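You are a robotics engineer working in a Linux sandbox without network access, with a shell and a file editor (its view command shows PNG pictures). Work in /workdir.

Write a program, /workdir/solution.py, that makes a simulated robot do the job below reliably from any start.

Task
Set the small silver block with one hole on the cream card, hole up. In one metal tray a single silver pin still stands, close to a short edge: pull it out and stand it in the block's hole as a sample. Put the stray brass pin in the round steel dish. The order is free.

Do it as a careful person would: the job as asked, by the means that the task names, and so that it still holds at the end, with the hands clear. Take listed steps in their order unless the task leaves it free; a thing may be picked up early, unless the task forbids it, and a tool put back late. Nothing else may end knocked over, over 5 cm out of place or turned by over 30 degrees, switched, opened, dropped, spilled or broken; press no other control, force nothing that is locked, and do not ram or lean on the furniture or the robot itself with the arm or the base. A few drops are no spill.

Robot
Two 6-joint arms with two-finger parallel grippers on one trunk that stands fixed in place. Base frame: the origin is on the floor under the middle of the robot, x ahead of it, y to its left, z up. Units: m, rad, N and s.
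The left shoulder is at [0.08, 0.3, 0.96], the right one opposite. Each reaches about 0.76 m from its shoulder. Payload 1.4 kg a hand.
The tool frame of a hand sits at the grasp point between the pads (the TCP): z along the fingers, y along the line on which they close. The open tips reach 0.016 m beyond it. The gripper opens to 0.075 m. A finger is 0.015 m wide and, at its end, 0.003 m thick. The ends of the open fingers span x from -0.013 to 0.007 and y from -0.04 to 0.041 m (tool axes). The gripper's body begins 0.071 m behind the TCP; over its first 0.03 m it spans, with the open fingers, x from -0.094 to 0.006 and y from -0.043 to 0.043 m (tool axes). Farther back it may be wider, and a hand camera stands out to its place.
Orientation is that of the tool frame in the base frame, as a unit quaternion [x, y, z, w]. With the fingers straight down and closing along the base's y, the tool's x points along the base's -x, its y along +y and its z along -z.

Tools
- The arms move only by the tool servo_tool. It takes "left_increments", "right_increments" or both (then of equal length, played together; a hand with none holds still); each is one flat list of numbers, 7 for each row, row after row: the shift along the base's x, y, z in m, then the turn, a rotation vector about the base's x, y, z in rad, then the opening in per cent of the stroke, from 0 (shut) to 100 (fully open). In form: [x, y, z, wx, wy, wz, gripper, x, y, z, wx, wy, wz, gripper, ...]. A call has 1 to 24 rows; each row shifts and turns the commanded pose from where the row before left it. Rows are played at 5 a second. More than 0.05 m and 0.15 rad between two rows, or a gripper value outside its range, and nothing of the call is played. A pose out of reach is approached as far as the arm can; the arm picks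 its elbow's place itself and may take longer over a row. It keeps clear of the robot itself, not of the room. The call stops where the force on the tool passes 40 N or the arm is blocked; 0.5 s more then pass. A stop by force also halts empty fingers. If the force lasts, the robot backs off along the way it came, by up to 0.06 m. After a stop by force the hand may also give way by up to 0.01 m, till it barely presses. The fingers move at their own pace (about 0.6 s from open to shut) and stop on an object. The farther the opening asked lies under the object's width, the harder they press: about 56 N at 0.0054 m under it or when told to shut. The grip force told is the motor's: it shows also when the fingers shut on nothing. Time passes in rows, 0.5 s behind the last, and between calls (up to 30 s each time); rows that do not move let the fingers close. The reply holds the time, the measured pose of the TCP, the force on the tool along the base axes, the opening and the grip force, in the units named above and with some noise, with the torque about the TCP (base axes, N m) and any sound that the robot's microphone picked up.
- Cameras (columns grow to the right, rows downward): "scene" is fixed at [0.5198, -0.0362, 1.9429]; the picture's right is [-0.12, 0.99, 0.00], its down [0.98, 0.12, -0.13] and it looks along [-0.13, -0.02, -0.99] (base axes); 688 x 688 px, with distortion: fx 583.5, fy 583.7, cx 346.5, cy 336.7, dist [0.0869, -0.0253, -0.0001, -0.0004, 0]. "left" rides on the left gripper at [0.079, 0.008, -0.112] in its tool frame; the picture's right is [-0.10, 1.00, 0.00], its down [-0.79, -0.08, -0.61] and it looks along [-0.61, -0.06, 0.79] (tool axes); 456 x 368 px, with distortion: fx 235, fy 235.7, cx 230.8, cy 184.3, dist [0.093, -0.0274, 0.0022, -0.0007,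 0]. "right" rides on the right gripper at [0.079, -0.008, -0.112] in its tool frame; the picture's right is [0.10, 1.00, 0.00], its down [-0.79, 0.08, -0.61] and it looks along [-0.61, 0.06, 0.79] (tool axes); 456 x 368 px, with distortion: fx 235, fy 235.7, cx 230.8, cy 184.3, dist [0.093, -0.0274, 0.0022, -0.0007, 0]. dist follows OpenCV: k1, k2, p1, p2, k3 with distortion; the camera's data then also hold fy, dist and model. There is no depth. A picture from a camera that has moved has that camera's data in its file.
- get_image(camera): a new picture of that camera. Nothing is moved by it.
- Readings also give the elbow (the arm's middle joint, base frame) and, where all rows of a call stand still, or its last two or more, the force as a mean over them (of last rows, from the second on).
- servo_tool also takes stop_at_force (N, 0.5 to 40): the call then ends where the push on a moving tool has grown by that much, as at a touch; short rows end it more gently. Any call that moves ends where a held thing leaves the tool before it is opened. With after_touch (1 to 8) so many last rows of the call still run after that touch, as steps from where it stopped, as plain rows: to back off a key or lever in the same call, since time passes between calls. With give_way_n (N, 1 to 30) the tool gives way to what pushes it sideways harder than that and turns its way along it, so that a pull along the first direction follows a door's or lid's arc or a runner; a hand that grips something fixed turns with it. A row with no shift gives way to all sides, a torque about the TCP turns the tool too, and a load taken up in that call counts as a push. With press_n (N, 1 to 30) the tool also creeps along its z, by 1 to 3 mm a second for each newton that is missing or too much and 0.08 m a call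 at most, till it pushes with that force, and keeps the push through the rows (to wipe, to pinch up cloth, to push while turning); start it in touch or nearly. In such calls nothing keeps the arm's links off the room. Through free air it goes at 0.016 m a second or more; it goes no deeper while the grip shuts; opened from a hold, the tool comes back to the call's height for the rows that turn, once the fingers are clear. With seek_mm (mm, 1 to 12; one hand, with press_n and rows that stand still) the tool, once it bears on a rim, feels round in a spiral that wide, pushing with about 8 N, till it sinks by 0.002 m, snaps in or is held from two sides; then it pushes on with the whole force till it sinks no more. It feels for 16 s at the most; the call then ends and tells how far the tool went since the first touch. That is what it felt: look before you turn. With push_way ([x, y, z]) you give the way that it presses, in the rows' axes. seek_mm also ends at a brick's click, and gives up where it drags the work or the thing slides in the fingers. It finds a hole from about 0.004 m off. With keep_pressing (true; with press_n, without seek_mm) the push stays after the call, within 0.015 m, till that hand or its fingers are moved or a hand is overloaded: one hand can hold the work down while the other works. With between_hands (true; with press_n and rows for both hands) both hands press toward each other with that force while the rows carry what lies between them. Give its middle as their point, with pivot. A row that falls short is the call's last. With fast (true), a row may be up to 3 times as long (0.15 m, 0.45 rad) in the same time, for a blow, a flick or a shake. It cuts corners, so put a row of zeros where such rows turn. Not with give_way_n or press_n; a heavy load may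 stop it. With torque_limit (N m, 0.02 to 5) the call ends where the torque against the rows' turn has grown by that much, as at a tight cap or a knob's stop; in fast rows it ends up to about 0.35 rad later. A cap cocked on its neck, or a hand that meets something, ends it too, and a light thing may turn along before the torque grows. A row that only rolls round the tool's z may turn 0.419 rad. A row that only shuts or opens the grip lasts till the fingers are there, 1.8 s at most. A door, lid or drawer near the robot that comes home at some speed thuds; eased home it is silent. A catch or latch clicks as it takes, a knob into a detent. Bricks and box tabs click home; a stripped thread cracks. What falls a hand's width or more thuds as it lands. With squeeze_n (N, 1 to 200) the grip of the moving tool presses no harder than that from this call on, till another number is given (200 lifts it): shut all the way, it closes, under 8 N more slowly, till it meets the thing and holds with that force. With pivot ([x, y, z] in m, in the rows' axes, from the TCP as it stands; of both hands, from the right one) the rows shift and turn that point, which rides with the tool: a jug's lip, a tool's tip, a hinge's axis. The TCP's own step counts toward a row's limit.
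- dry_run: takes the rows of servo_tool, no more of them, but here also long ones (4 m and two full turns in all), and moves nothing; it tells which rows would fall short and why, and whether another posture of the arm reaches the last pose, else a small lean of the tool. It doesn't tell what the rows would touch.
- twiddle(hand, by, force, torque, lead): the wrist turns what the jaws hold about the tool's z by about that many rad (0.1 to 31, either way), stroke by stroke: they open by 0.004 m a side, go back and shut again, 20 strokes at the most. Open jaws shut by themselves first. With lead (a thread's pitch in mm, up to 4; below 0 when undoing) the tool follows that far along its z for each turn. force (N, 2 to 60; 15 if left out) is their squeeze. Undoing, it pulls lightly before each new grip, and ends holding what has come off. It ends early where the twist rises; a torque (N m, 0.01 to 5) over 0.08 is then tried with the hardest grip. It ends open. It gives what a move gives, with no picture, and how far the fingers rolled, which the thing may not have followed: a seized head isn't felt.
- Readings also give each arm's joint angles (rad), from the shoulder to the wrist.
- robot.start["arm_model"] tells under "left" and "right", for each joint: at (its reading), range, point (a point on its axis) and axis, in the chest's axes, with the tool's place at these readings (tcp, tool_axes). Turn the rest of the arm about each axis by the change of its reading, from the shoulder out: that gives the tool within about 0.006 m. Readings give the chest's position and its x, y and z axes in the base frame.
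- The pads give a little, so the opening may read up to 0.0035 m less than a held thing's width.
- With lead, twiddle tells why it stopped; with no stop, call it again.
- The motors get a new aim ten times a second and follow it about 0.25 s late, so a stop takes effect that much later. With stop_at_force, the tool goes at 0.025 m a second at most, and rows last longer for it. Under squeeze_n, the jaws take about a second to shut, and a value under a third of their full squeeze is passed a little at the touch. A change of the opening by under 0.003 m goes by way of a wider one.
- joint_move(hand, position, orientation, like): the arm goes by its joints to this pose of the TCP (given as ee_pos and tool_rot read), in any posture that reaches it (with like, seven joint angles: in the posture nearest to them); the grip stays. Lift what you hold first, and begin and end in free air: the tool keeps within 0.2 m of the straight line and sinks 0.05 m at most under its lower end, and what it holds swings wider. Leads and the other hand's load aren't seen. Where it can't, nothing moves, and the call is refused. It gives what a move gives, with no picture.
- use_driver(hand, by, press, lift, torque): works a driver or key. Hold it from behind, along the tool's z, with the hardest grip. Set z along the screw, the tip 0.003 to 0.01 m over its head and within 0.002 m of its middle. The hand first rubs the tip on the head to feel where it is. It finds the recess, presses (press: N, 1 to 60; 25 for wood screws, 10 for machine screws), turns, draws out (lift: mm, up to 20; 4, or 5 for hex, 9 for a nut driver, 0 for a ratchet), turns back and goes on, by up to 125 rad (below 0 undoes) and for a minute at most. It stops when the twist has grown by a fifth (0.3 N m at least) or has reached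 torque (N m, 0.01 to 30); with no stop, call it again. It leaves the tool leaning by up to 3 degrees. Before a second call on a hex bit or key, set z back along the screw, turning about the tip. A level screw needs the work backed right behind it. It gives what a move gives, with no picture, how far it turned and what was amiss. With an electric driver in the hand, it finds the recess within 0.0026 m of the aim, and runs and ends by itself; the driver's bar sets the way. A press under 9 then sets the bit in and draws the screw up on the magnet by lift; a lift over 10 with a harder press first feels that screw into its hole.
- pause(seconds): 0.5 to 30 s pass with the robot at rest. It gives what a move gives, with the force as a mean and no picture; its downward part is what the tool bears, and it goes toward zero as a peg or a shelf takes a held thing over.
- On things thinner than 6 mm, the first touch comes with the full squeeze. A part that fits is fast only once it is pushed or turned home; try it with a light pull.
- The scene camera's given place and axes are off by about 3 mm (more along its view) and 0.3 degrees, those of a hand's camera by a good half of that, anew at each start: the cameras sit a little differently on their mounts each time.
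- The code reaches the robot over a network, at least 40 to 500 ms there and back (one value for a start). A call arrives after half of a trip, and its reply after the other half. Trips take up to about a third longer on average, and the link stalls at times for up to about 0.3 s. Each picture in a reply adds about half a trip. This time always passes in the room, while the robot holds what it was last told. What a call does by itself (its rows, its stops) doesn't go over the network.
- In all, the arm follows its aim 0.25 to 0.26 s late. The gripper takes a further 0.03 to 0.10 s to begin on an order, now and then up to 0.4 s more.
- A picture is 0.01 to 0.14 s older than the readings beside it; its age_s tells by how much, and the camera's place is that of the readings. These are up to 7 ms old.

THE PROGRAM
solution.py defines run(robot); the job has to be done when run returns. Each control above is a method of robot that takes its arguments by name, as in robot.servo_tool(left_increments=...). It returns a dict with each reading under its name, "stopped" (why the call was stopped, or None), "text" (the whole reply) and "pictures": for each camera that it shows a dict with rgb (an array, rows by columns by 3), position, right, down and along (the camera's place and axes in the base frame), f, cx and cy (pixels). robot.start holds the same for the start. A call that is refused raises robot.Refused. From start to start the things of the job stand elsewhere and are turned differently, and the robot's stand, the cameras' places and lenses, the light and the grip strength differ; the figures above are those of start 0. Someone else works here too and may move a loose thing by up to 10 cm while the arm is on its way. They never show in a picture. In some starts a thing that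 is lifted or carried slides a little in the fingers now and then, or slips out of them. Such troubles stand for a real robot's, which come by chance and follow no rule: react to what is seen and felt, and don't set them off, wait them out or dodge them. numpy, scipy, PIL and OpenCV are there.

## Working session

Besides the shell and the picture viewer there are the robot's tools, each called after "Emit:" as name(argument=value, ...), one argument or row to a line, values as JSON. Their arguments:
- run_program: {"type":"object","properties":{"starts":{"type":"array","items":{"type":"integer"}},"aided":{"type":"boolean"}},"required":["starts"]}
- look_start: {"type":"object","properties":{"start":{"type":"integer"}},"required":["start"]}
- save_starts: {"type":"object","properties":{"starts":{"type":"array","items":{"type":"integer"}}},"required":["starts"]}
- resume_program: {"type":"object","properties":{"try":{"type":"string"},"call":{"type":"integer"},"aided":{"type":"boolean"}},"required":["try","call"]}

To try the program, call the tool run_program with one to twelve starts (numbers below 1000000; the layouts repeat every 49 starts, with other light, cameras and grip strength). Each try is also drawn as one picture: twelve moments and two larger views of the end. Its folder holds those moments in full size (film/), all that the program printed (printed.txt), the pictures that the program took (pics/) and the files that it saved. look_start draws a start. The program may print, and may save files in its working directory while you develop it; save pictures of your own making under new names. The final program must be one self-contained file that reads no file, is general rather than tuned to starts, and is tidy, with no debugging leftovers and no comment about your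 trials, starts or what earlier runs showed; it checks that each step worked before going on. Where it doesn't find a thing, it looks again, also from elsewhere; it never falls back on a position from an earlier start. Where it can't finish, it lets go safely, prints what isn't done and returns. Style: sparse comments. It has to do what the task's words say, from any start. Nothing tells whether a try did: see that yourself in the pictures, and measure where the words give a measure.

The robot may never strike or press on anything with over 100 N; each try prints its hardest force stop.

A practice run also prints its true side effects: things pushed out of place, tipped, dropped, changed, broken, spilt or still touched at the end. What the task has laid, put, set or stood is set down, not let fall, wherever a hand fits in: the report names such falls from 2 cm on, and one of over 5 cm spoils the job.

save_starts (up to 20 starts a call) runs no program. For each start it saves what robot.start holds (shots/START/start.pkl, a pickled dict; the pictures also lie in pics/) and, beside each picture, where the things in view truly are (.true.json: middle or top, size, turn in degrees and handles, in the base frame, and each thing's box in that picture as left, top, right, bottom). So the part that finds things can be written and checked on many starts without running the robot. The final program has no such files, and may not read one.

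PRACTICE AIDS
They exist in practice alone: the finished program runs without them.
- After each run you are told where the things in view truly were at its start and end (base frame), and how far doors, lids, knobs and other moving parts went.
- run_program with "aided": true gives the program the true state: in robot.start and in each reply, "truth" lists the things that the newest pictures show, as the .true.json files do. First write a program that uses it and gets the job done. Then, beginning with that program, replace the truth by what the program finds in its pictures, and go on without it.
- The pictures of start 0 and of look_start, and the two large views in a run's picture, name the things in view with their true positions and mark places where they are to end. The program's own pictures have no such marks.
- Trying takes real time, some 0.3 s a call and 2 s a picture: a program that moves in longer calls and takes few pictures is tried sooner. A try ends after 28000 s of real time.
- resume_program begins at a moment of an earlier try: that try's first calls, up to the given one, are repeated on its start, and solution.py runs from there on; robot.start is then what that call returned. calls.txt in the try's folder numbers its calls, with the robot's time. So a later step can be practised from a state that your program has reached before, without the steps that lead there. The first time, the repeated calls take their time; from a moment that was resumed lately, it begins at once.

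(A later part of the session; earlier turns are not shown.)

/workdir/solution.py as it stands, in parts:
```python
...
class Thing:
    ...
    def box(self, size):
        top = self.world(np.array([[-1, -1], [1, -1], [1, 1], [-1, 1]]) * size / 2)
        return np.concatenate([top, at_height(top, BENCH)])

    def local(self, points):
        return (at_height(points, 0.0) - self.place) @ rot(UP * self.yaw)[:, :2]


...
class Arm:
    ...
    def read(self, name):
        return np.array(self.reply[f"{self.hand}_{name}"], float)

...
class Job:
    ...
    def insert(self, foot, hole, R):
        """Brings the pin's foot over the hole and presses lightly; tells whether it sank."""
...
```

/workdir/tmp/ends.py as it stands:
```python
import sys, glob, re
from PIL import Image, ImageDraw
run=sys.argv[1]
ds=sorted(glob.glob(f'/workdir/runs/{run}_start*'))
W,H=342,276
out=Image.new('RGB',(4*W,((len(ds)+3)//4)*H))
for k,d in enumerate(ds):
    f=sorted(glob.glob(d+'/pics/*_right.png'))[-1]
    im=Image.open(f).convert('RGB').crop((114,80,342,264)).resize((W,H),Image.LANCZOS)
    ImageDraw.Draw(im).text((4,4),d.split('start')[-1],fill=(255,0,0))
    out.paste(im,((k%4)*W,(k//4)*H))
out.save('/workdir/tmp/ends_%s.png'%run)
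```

View /workdir/tmp/slips.png

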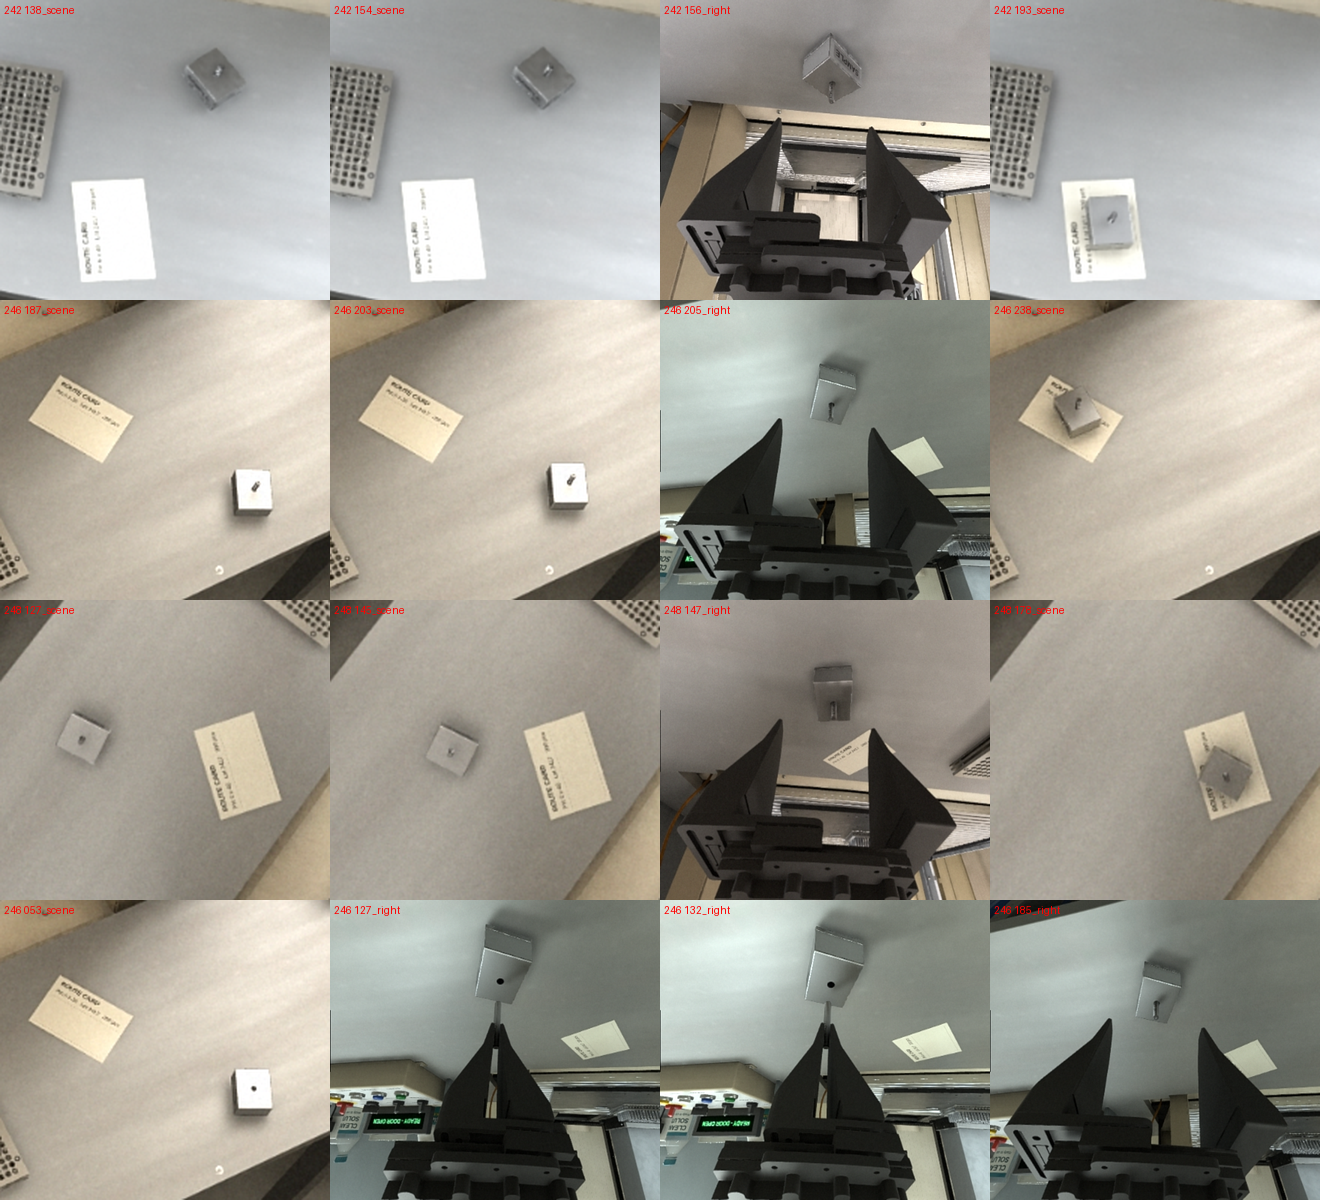

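Emit:
run_program(
  starts=[250,251,252,253,254,255,256,257,258,259,260,261],
)

```text
start 250: the program ran to its end; ended at 243 s after 136 calls; force stops 0; side effects: none; picture: runs/030_start250/film.png
truly, at the start (base frame, m): sample stand middle [0.512, -0.411, 0.912], turned 118.0 degrees; route card middle [0.707, -0.266, 0.9], turned -54.0 degrees; marked pin middle [0.565, -0.081, 0.923], turned -131.0 degrees; sample stand hole top [0.512, -0.411, 0.904], turned 118.0 degrees; brass pin middle [0.58, 0.023, 0.922], turned 0.0 degrees; steel dish middle [0.616, 0.254, 0.918], turned 154.0 degrees; oily pin middle [0.61, 0.241, 0.907], turned -113.0 degrees; oily pin middle [0.623, 0.268, 0.907], turned -119.0 degrees; outfeed pin tray middle [0.6, -0.007, 0.909], turned -90.0 degrees
truly, at the end (base frame, m): sample stand middle [0.708, -0.271, 0.912], turned -177.0 degrees; route card middle [0.707, -0.266, 0.9], turned -54.0 degrees; marked pin middle [0.707, -0.272, 0.924], turned -103.0 degrees; sample stand hole top [0.708, -0.271, 0.904], turned -177.0 degrees; brass pin middle [0.617, 0.255, 0.907], turned -111.0 degrees; steel dish middle [0.616, 0.254, 0.918], turned 154.0 degrees
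truly, parts that move: start button slides from 0 (shut) to 4 (open) mm: -0 at the start, -0 to -0 on the way, -0 at the end; focus button slides from 0 (shut) to 4 (open) mm: -0 at the start, -0 to -0 on the way, -0 at the end; laser switch turns from 0 (shut) to 90 (open) degrees: 90 at the start, 90 to 90 on the way, 90 at the end; park button slides from 0 (shut) to 4 (open) mm: -0 at the start, -0 to -0 on the way, -0 at the end

start 251: the program ran to its end; ended at 242 s after 134 calls; force stops 0; side effects: none; picture: runs/030_start251/film.png
truly, at the start (base frame, m): sample stand middle [0.486, -0.245, 0.912], turned 30.0 degrees; route card middle [0.679, -0.275, 0.9], turned -148.0 degrees; marked pin middle [0.515, -0.127, 0.923], turned -131.0 degrees; sample stand hole top [0.486, -0.245, 0.904], turned 30.0 degrees; brass pin middle [0.53, -0.023, 0.922], turned 0.0 degrees; steel dish middle [0.637, 0.207, 0.918], turned -28.0 degrees; oily pin middle [0.63, 0.194, 0.907], turned 59.0 degrees; outfeed pin tray middle [0.55, -0.053, 0.909], turned -90.0 degrees; oily pin middle [0.644, 0.219, 0.907], turned 65.0 degrees
truly, at the end (base frame, m): sample stand middle [0.678, -0.277, 0.912], turned 3.0 degrees; route card middle [0.679, -0.275, 0.9], turned -148.0 degrees; marked pin middle [0.678, -0.276, 0.924], turned -172.0 degrees; sample stand hole top [0.678, -0.277, 0.904], turned 3.0 degrees; brass pin middle [0.641, 0.208, 0.907], turned 65.0 degrees; steel dish middle [0.637, 0.207, 0.918], turned -28.0 degrees

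start 252: the program ran to its end; ended at 282 s after 134 calls; force stops 0; side effects: none; picture: runs/030_start252/film.png
truly, at the start (base frame, m): sample stand middle [0.507, -0.226, 0.912], turned 172.0 degrees; route card middle [0.426, -0.112, 0.9], turned 124.0 degrees; marked pin middle [0.476, -0.004, 0.923], turned -131.0 degrees; sample stand hole top [0.507, -0.226, 0.904], turned 172.0 degrees; brass pin middle [0.491, 0.1, 0.922], turned 0.0 degrees; steel dish middle [0.518, 0.313, 0.918], turned 131.0 degrees; oily pin middle [0.507, 0.304, 0.907], turned -136.0 degrees; oily pin middle [0.529, 0.323, 0.907], turned -142.0 degrees; outfeed pin tray middle [0.511, 0.07, 0.909], turned -90.0 degrees
truly, at the end (base frame, m): sample stand middle [0.427, -0.116, 0.912], turned 123.0 degrees; route card middle [0.426, -0.112, 0.9], turned 124.0 degrees; marked pin middle [0.426, -0.116, 0.924], turned 155.0 degrees; sample stand hole top [0.427, -0.116, 0.904], turned 123.0 degrees; brass pin middle [0.52, 0.304, 0.907], turned -135.0 degrees; steel dish middle [0.518, 0.313, 0.918], turned 131.0 degrees; oily pin middle [0.498, 0.294, 0.907], turned -136.0 degrees; oily pin middle [0.529, 0.323, 0.907], turned -142.0 degrees

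start 253: the program ran to its end; ended at 283 s after 141 calls; force stops 0; side effects: none; picture: runs/030_start253/film.png
truly, at the start (base frame, m): sample stand middle [0.523, -0.423, 0.912], turned 20.0 degrees; route card middle [0.671, -0.229, 0.9], turned 125.0 degrees; marked pin middle [0.565, -0.081, 0.923], turned -131.0 degrees; sample stand hole top [0.523, -0.423, 0.904], turned 20.0 degrees; brass pin middle [0.58, 0.023, 0.922], turned 0.0 degrees; steel dish middle [0.665, 0.271, 0.918], turned -79.0 degrees; oily pin middle [0.65, 0.268, 0.907], turned 8.0 degrees; oily pin middle [0.679, 0.274, 0.907], turned 14.0 degrees; outfeed pin tray middle [0.6, -0.007, 0.909], turned -90.0 degrees
truly, at the end (base frame, m): sample stand middle [0.673, -0.233, 0.912], turned 7.0 degrees; route card middle [0.671, -0.229, 0.9], turned 125.0 degrees; marked pin middle [0.673, -0.232, 0.924], turned 179.0 degrees; sample stand hole top [0.673, -0.233, 0.904], turned 7.0 degrees; brass pin middle [0.665, 0.272, 0.907], turned 13.0 degrees; steel dish middle [0.664, 0.271, 0.918], turned -78.0 degrees
truly, parts that move: start button slides from 0 (shut) to 4 (open) mm: -0 at the start, -0 to -0 on the way, -0 at the end; focus button slides from 0 (shut) to 4 (open) mm: -0 at the start, -0 to -0 on the way, -0 at the end; laser switch turns from 0 (shut) to 90 (open) degrees: 90 at the start, 90 to 90 on the way, 90 at the end; park button slides from 0 (shut) to 4 (open) mm: -0 at the start, -0 to -0 on the way, -0 at the end; lamp switch turns from 0 (shut) to 90 (open) degrees: 90 at the start, 90 to 90 on the way, 90 at the end

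start 254: the program ran to its end; ended at 254 s after 140 calls; force stops 0; side effects: none; picture: runs/030_start254/film.png
truly, at the start (base frame, m): sample stand middle [0.608, -0.38, 0.912], turned -47.0 degrees; route card middle [0.611, -0.227, 0.9], turned -158.0 degrees; marked pin middle [0.515, -0.105, 0.923], turned -131.0 degrees; sample stand hole top [0.608, -0.38, 0.904], turned -47.0 degrees; brass pin middle [0.53, -0.001, 0.922], turned 0.0 degrees; steel dish middle [0.561, 0.153, 0.918], turned 69.0 degrees; oily pin middle [0.548, 0.158, 0.907], turned 161.0 degrees; oily pin middle [0.575, 0.147, 0.907], turned 156.0 degrees; outfeed pin tray middle [0.55, -0.031, 0.909], turned -90.0 degrees; vee block middle [0.69, 0.499, 0.914], turned -90.0 degrees
truly, at the end (base frame, m): sample stand middle [0.612, -0.228, 0.912], turned 22.0 degrees; route card middle [0.611, -0.227, 0.9], turned -158.0 degrees; marked pin middle [0.612, -0.228, 0.924], turned -94.0 degrees; sample stand hole top [0.612, -0.228, 0.904], turned 22.0 degrees; brass pin middle [0.562, 0.15, 0.907], turned 154.0 degrees; steel dish middle [0.561, 0.153, 0.918], turned 69.0 degrees

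start 255: the program ran to its end; ended at 239 s after 137 calls; force stops 0; side effects: none; picture: runs/030_start255/film.png
truly, at the start (base frame, m): sample stand middle [0.456, -0.219, 0.912], turned -151.0 degrees; route card middle [0.653, -0.226, 0.9], turned 37.0 degrees; marked pin middle [0.545, -0.104, 0.923], turned -131.0 degrees; sample stand hole top [0.456, -0.219, 0.904], turned -151.0 degrees; brass pin middle [0.56, 0.0, 0.922], turned 0.0 degrees; steel dish middle [0.459, 0.218, 0.918], turned 89.0 degrees; oily pin middle [0.445, 0.218, 0.907], turned -178.0 degrees; oily pin middle [0.474, 0.218, 0.907], turned 176.0 degrees; outfeed pin tray middle [0.58, -0.03, 0.909], turned -90.0 degrees
truly, at the end (base frame, m): sample stand middle [0.655, -0.222, 0.912], turned -172.0 degrees; route card middle [0.653, -0.226, 0.9], turned 37.0 degrees; marked pin middle [0.655, -0.222, 0.924], turned -161.0 degrees; sample stand hole top [0.655, -0.222, 0.904], turned -172.0 degrees; brass pin middle [0.46, 0.218, 0.907], turned 175.0 degrees; steel dish middle [0.459, 0.218, 0.918], turned 89.0 degrees; oily pin middle [0.445, 0.218, 0.907], turned -178.0 degrees; oily pin middle [0.474, 0.218, 0.907], turned 176.0 degrees

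start 256: the program ran to its end; ended at 240 s after 138 calls; force stops 0; side effects: none; picture: runs/030_start256/film.png
truly, at the start (base frame, m): sample stand middle [0.527, -0.307, 0.912], turned 113.0 degrees; route card middle [0.651, -0.266, 0.9], turned -138.0 degrees; marked pin middle [0.565, -0.094, 0.923], turned -131.0 degrees; sample stand hole top [0.527, -0.307, 0.904], turned 113.0 degrees; brass pin middle [0.58, 0.01, 0.922], turned 0.0 degrees; steel dish middle [0.678, 0.191, 0.918], turned -43.0 degrees; oily pin middle [0.668, 0.18, 0.907], turned 44.0 degrees; oily pin middle [0.688, 0.201, 0.907], turned 50.0 degrees; outfeed pin tray middle [0.6, -0.02, 0.909], turned -90.0 degrees; vee block middle [0.74, 0.51, 0.914], turned -90.0 degrees
truly, at the end (base frame, m): sample stand middle [0.649, -0.266, 0.912], turned -177.0 degrees; route card middle [0.651, -0.266, 0.9], turned -138.0 degrees; marked pin middle [0.649, -0.267, 0.924], turned -84.0 degrees; sample stand hole top [0.649, -0.266, 0.904], turned -177.0 degrees; brass pin middle [0.683, 0.186, 0.907], turned 58.0 degrees; steel dish middle [0.678, 0.191, 0.918], turned -43.0 degrees
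truly, parts that move: start button slides from 0 (shut) to 4 (open) mm: -0 at the start, -0 to -0 on the way, -0 at the end; laser switch turns from 0 (shut) to 90 (open) degrees: 90 at the start, 90 to 90 on the way, 90 at the end

start 257: the program ran to its end; ended at 266 s after 142 calls; force stops 0; side effects: none; picture: runs/030_start257/film.png
truly, at the start (base frame, m): sample stand middle [0.493, -0.249, 0.912], turned 180.0 degrees; route card middle [0.655, -0.163, 0.9], turned 104.0 degrees; marked pin middle [0.515, 0.022, 0.923], turned -131.0 degrees; sample stand hole top [0.493, -0.249, 0.904], turned 180.0 degrees; brass pin middle [0.53, 0.126, 0.922], turned 0.0 degrees; steel dish middle [0.591, 0.291, 0.918], turned -60.0 degrees; oily pin middle [0.578, 0.284, 0.907], turned 27.0 degrees; oily pin middle [0.603, 0.298, 0.907], turned 33.0 degrees; outfeed pin tray middle [0.55, 0.096, 0.909], turned -90.0 degrees
truly, at the end (base frame, m): sample stand middle [0.658, -0.167, 0.912], turned -168.0 degrees; route card middle [0.655, -0.163, 0.9], turned 103.0 degrees; marked pin middle [0.658, -0.167, 0.924], turned -147.0 degrees; sample stand hole top [0.658, -0.167, 0.904], turned -168.0 degrees; brass pin middle [0.589, 0.291, 0.907], turned 30.0 degrees; steel dish middle [0.591, 0.291, 0.918], turned -60.0 degrees

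start 258: the program ran to its end; ended at 248 s after 149 calls; force stops 0; side effects: none; picture: runs/030_start258/film.png
truly, at the start (base frame, m): sample stand middle [0.53, -0.149, 0.912], turned 30.0 degrees; route card middle [0.436, -0.159, 0.9], turned 2.0 degrees; marked pin middle [0.515, -0.065, 0.923], turned -131.0 degrees; sample stand hole top [0.53, -0.149, 0.904], turned 30.0 degrees; brass pin middle [0.53, 0.039, 0.922], turned 0.0 degrees; steel dish middle [0.659, 0.254, 0.918], turned -163.0 degrees; oily pin middle [0.655, 0.268, 0.907], turned -76.0 degrees; oily pin middle [0.663, 0.241, 0.907], turned -70.0 degrees; outfeed pin tray middle [0.55, 0.009, 0.909], turned -90.0 degrees
truly, at the end (base frame, m): sample stand middle [0.431, -0.163, 0.912], turned 1.0 degrees; route card middle [0.436, -0.159, 0.9], turned 2.0 degrees; marked pin middle [0.431, -0.163, 0.924], turned -169.0 degrees; sample stand hole top [0.431, -0.163, 0.904], turned 1.0 degrees; brass pin middle [0.66, 0.256, 0.907], turned 109.0 degrees; steel dish middle [0.659, 0.254, 0.918], turned -163.0 degrees

start 259: the program ran to its end; ended at 272 s after 140 calls; force stops 0; side effects: none; picture: runs/030_start259/film.png
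truly, at the start (base frame, m): sample stand middle [0.417, -0.235, 0.912], turned -42.0 degrees; route card middle [0.683, -0.21, 0.9], turned 59.0 degrees; sample stand hole top [0.417, -0.235, 0.904], turned -42.0 degrees; brass pin middle [0.53, 0.043, 0.922], turned 0.0 degrees; steel dish middle [0.614, 0.266, 0.918], turned -175.0 degrees; oily pin middle [0.613, 0.281, 0.907], turned -88.0 degrees; oily pin middle [0.615, 0.252, 0.907], turned -82.0 degrees; outfeed pin tray middle [0.55, 0.013, 0.909], turned -90.0 degrees
truly, at the end (base frame, m): sample stand middle [0.683, -0.208, 0.912], turned 9.0 degrees; route card middle [0.683, -0.21, 0.9], turned 59.0 degrees; sample stand hole top [0.683, -0.208, 0.904], turned 9.0 degrees; brass pin middle [0.618, 0.269, 0.907], turned 94.0 degrees; steel dish middle [0.614, 0.266, 0.918], turned -175.0 degrees

start 260: the program ran to its end; ended at 259 s after 142 calls; force stops 0; side effects: none; picture: runs/030_start260/film.png
truly, at the start (base frame, m): sample stand middle [0.368, -0.099, 0.912], turned 46.0 degrees; route card middle [0.627, -0.058, 0.9], turned -55.0 degrees; marked pin middle [0.494, 0.046, 0.923], turned -131.0 degrees; sample stand hole top [0.368, -0.099, 0.904], turned 46.0 degrees; brass pin middle [0.509, 0.15, 0.922], turned 0.0 degrees; steel dish middle [0.547, 0.319, 0.918], turned 153.0 degrees; oily pin middle [0.541, 0.306, 0.907], turned -114.0 degrees; oily pin middle [0.554, 0.332, 0.907], turned -120.0 degrees; outfeed pin tray middle [0.529, 0.12, 0.909], turned -90.0 degrees
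truly, at the end (base frame, m): sample stand middle [0.625, -0.059, 0.912], turned 114.0 degrees; route card middle [0.627, -0.058, 0.9], turned -55.0 degrees; sample stand hole top [0.625, -0.059, 0.904], turned 114.0 degrees; brass pin middle [0.548, 0.322, 0.907], turned 59.0 degrees; steel dish middle [0.547, 0.319, 0.918], turned 153.0 degrees; oily pin middle [0.554, 0.332, 0.907], turned -120.0 degrees; oily pin middle [0.541, 0.306, 0.907], turned -114.0 degrees
truly, parts that move: start button slides from 0 (shut) to 4 (open) mm: -0 at the start, -0 to -0 on the way, -0 at the end

start 261: the program ran to its end; ended at 264 s after 142 calls; force stops 0; side effects: none; picture: runs/030_start261/film.png
truly, at the start (base frame, m): sample stand middle [0.6, -0.364, 0.912], turned -106.0 degrees; route card middle [0.573, -0.133, 0.9], turned -177.0 degrees; marked pin middle [0.619, -0.054, 0.923], turned -131.0 degrees; sample stand hole top [0.6, -0.364, 0.904], turned -106.0 degrees; brass pin middle [0.634, 0.05, 0.922], turned 0.0 degrees; steel dish middle [0.613, 0.329, 0.918], turned 112.0 degrees; oily pin middle [0.6, 0.324, 0.907], turned -155.0 degrees; oily pin middle [0.627, 0.335, 0.907], turned -161.0 degrees; outfeed pin tray middle [0.654, 0.02, 0.909], turned -90.0 degrees
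truly, at the end (base frame, m): sample stand middle [0.576, -0.139, 0.912], turned -73.0 degrees; route card middle [0.573, -0.133, 0.9], turned -177.0 degrees; marked pin middle [0.576, -0.138, 0.924], turned -128.0 degrees; sample stand hole top [0.576, -0.139, 0.904], turned -73.0 degrees; brass pin middle [0.615, 0.329, 0.907], turned -161.0 degrees; steel dish middle [0.613, 0.329, 0.918], turned 112.0 degrees
```

```bash
cd /workdir && sed -i 's/crop((114,80,342,264))/crop((114,20,342,204))/' tmp/ends.py && python tmp/ends.py 030 && python - <<'E'
import numpy as np, sys
sys.path.insert(0,'/workdir')
import final_v1 as S
D={238:(.611,-.202,-15,.613,-.203,164),239:(.529,-.166,-22,.53,-.165,157),240:(.605,-.164,-170,.605,-.161,10),241:(.577,-.198,-92,.574,-.198,89),
242:(.469,-.223,-166,.465,-.219,14),243:(.616,-.226,21,.617,-.221,-159),244:(.69,-.148,-167,.687,-.145,167),245:(.482,-.267,15,.484,-.268,-165),
246:(.685,-.312,180,.685,-.305,-148),247:(.617,-.201,99,.617,-.192,-79),248:(.663,-.203,-171,.661,-.197,145),249:(.55,-.169,91,.552,-.17,-89),
250:(.708,-.271,-177,.707,-.266,-54),251:(.678,-.277,3,.679,-.275,-148),252:(.427,-.116,123,.426,-.112,124),253:(.673,-.233,7,.671,-.229,125),
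254:(.612,-.228,22,.611,-.227,-158),255:(.655,-.222,-172,.653,-.226,37),256:(.649,-.266,-177,.651,-.266,-138),257:(.658,-.167,-168,.655,-.163,103),
258:(.431,-.163,1,.436,-.159,2),259:(.683,-.208,9,.683,-.21,59),260:(.625,-.059,114,.627,-.058,-55),261:(.576,-.139,-73,.573,-.133,-177)}
for s,(bx,by,ba,cx,cy,ca) in D.items():
    b=S.Thing(np.array([bx,by,.924]),ba*S.DEG); c=S.Thing(np.array([cx,cy,.9]),ca*S.DEG)
    print(s, round(1e3*np.min(S.CARD_SIZE/2-np.abs(c.local(b.box(S.BLOCK_SIZE)))),1), end=' | ')
E
md5sum solution.py runs/029_start238/solution.py runs/030_start261/solution.py; cat runs/030_*/printed.txt
```

```text
238 16.2 | 239 15.3 | 240 14.0 | 241 13.6 | 242 12.2 | 243 12.7 | 244 5.8 | 245 15.5 | 246 0.9 | 247 14.4 | 248 1.5 | 249 15.0 | 250 3.0 | 251 6.2 | 252 15.2 | 253 4.9 | 254 15.7 | 255 5.4 | 256 4.4 | 257 9.6 | 258 12.7 | 259 4.0 | 260 10.4 | 261 1.8 | 2ceeee1a63614bbc472fa6fd43f9b6d7  solution.py
2ceeee1a63614bbc472fa6fd43f9b6d7  runs/029_start238/solution.py
2ceeee1a63614bbc472fa6fd43f9b6d7  runs/030_start261/solution.py
```

View /workdir/tmp/ends_030.png

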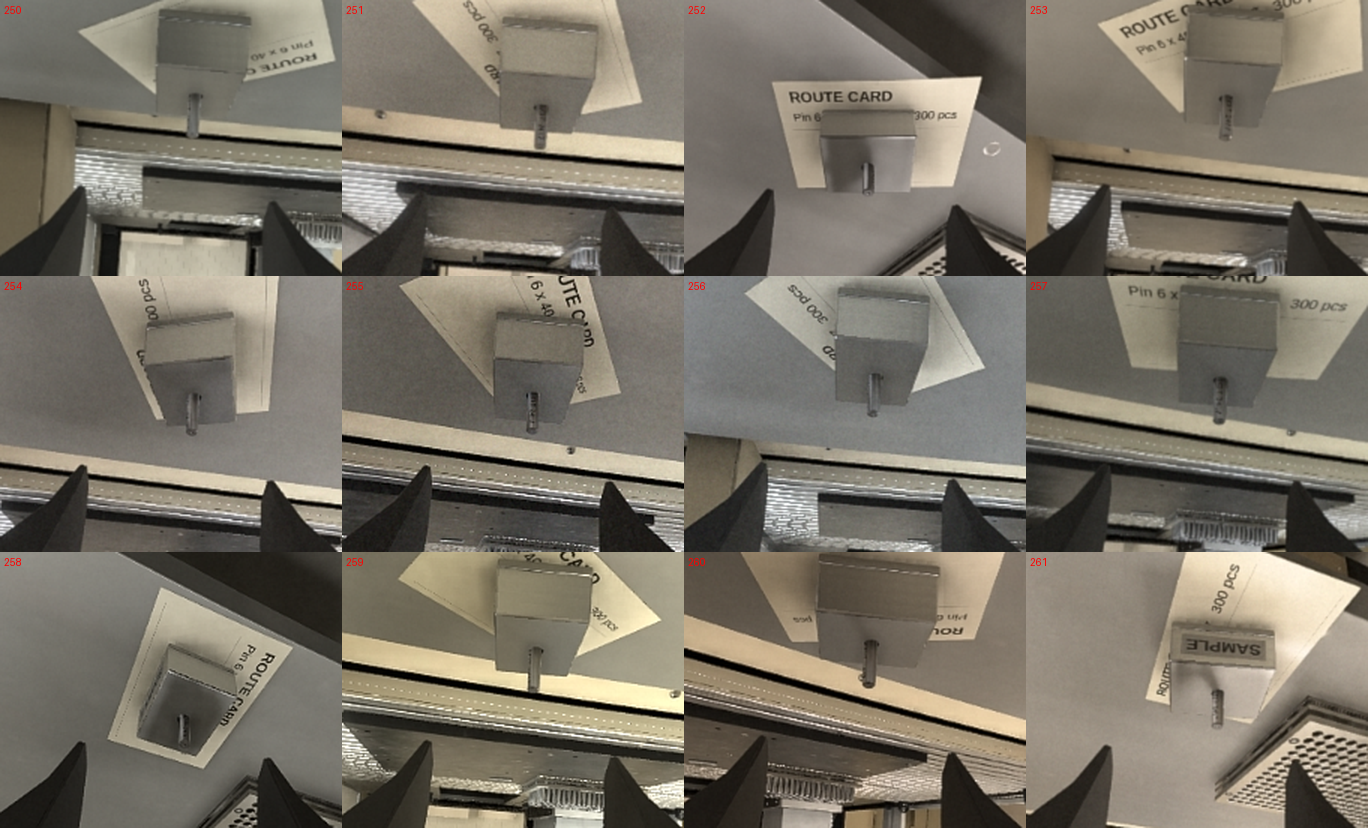

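```bash
cd /workdir && for d in runs/029_* runs/030_*; do echo -n "${d##*start}:$(ls $d/pics/*_right.png | wc -l)/$(ls $d/pics/*_scene.png | wc -l) "; done; echo; ls runs/029_start238/pics | grep png | tr '\n' ' '; echo; python - <<'E'
import glob, re
from PIL import Image, ImageDraw
fs=sorted(glob.glob('/workdir/runs/029_start238/pics/*_right.png'))[7:-1]
out=Image.new('RGB',(10*130,((len(fs)+9)//10)*160))
for k,f in enumerate(fs):
    im=Image.open(f).convert('RGB').crop((165,40,295,200)); ImageDraw.Draw(im).text((2,2),f.split('/')[-1][:3],fill=(255,0,0))
    out.paste(im,((k%10)*130,(k//10)*160))
out.save('/workdir/tmp/m238.png')
s=open('/workdir/solution.py').read()
print('trailing ws',len(re.findall(r'[ \t]+\n',s)),'3+ blanks',len(re.findall(r'\n{4,}',s)), re.findall(r'print\(.*',s), re.findall(r'truth|pickle|open\(|note',s))
E
```

```text
238:43/6 239:25/6 240:25/6 241:23/6 242:26/7 243:25/6 244:26/6 245:24/6 246:48/7 247:27/6 248:24/7 249:25/6 250:23/6 251:24/6 252:27/6 253:26/6 254:31/6 255:25/6 256:27/6 257:26/6 258:32/6 259:25/6 260:27/6 261:30/6 
000_left.png 000_right.png 000_scene.png 006_scene.png 009_left.png 011_left.png 013_left.png 016_left.png 018_left.png 021_left.png 026_left.png 042_left.png 056_scene.png 059_right.png 061_right.png 064_right.png 066_right.png 069_right.png 071_right.png 073_right.png 077_right.png 081_right.png 085_right.png 095_right.png 097_right.png 100_right.png 102_right.png 104_right.png 107_right.png 109_right.png 111_right.png 114_right.png 123_right.png 127_right.png 129_right.png 139_right.png 141_right.png 144_right.png 146_right.png 148_right.png 150_right.png 153_right.png 155_right.png 157_right.png 159_right.png 162_right.png 164_right.png 166_right.png 168_right.png 170_right.png 173_right.png 184_right.png 187_scene.png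 189_right.png 216_scene.png 218_right.png 219_right.png 221_scene.png 
trailing ws 0 3+ blanks 0 ['print(f"Trouble: {trouble}.")', 'print(f"Not done: {words}.")'] []
```

View /workdir/tmp/m238.png

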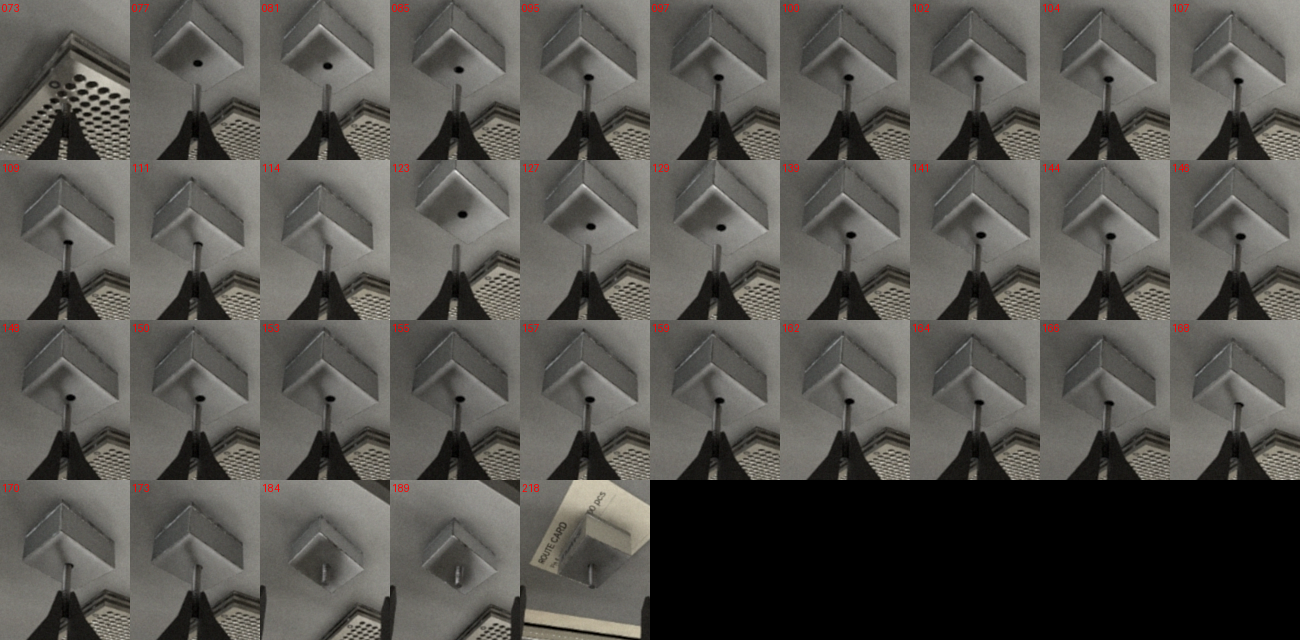

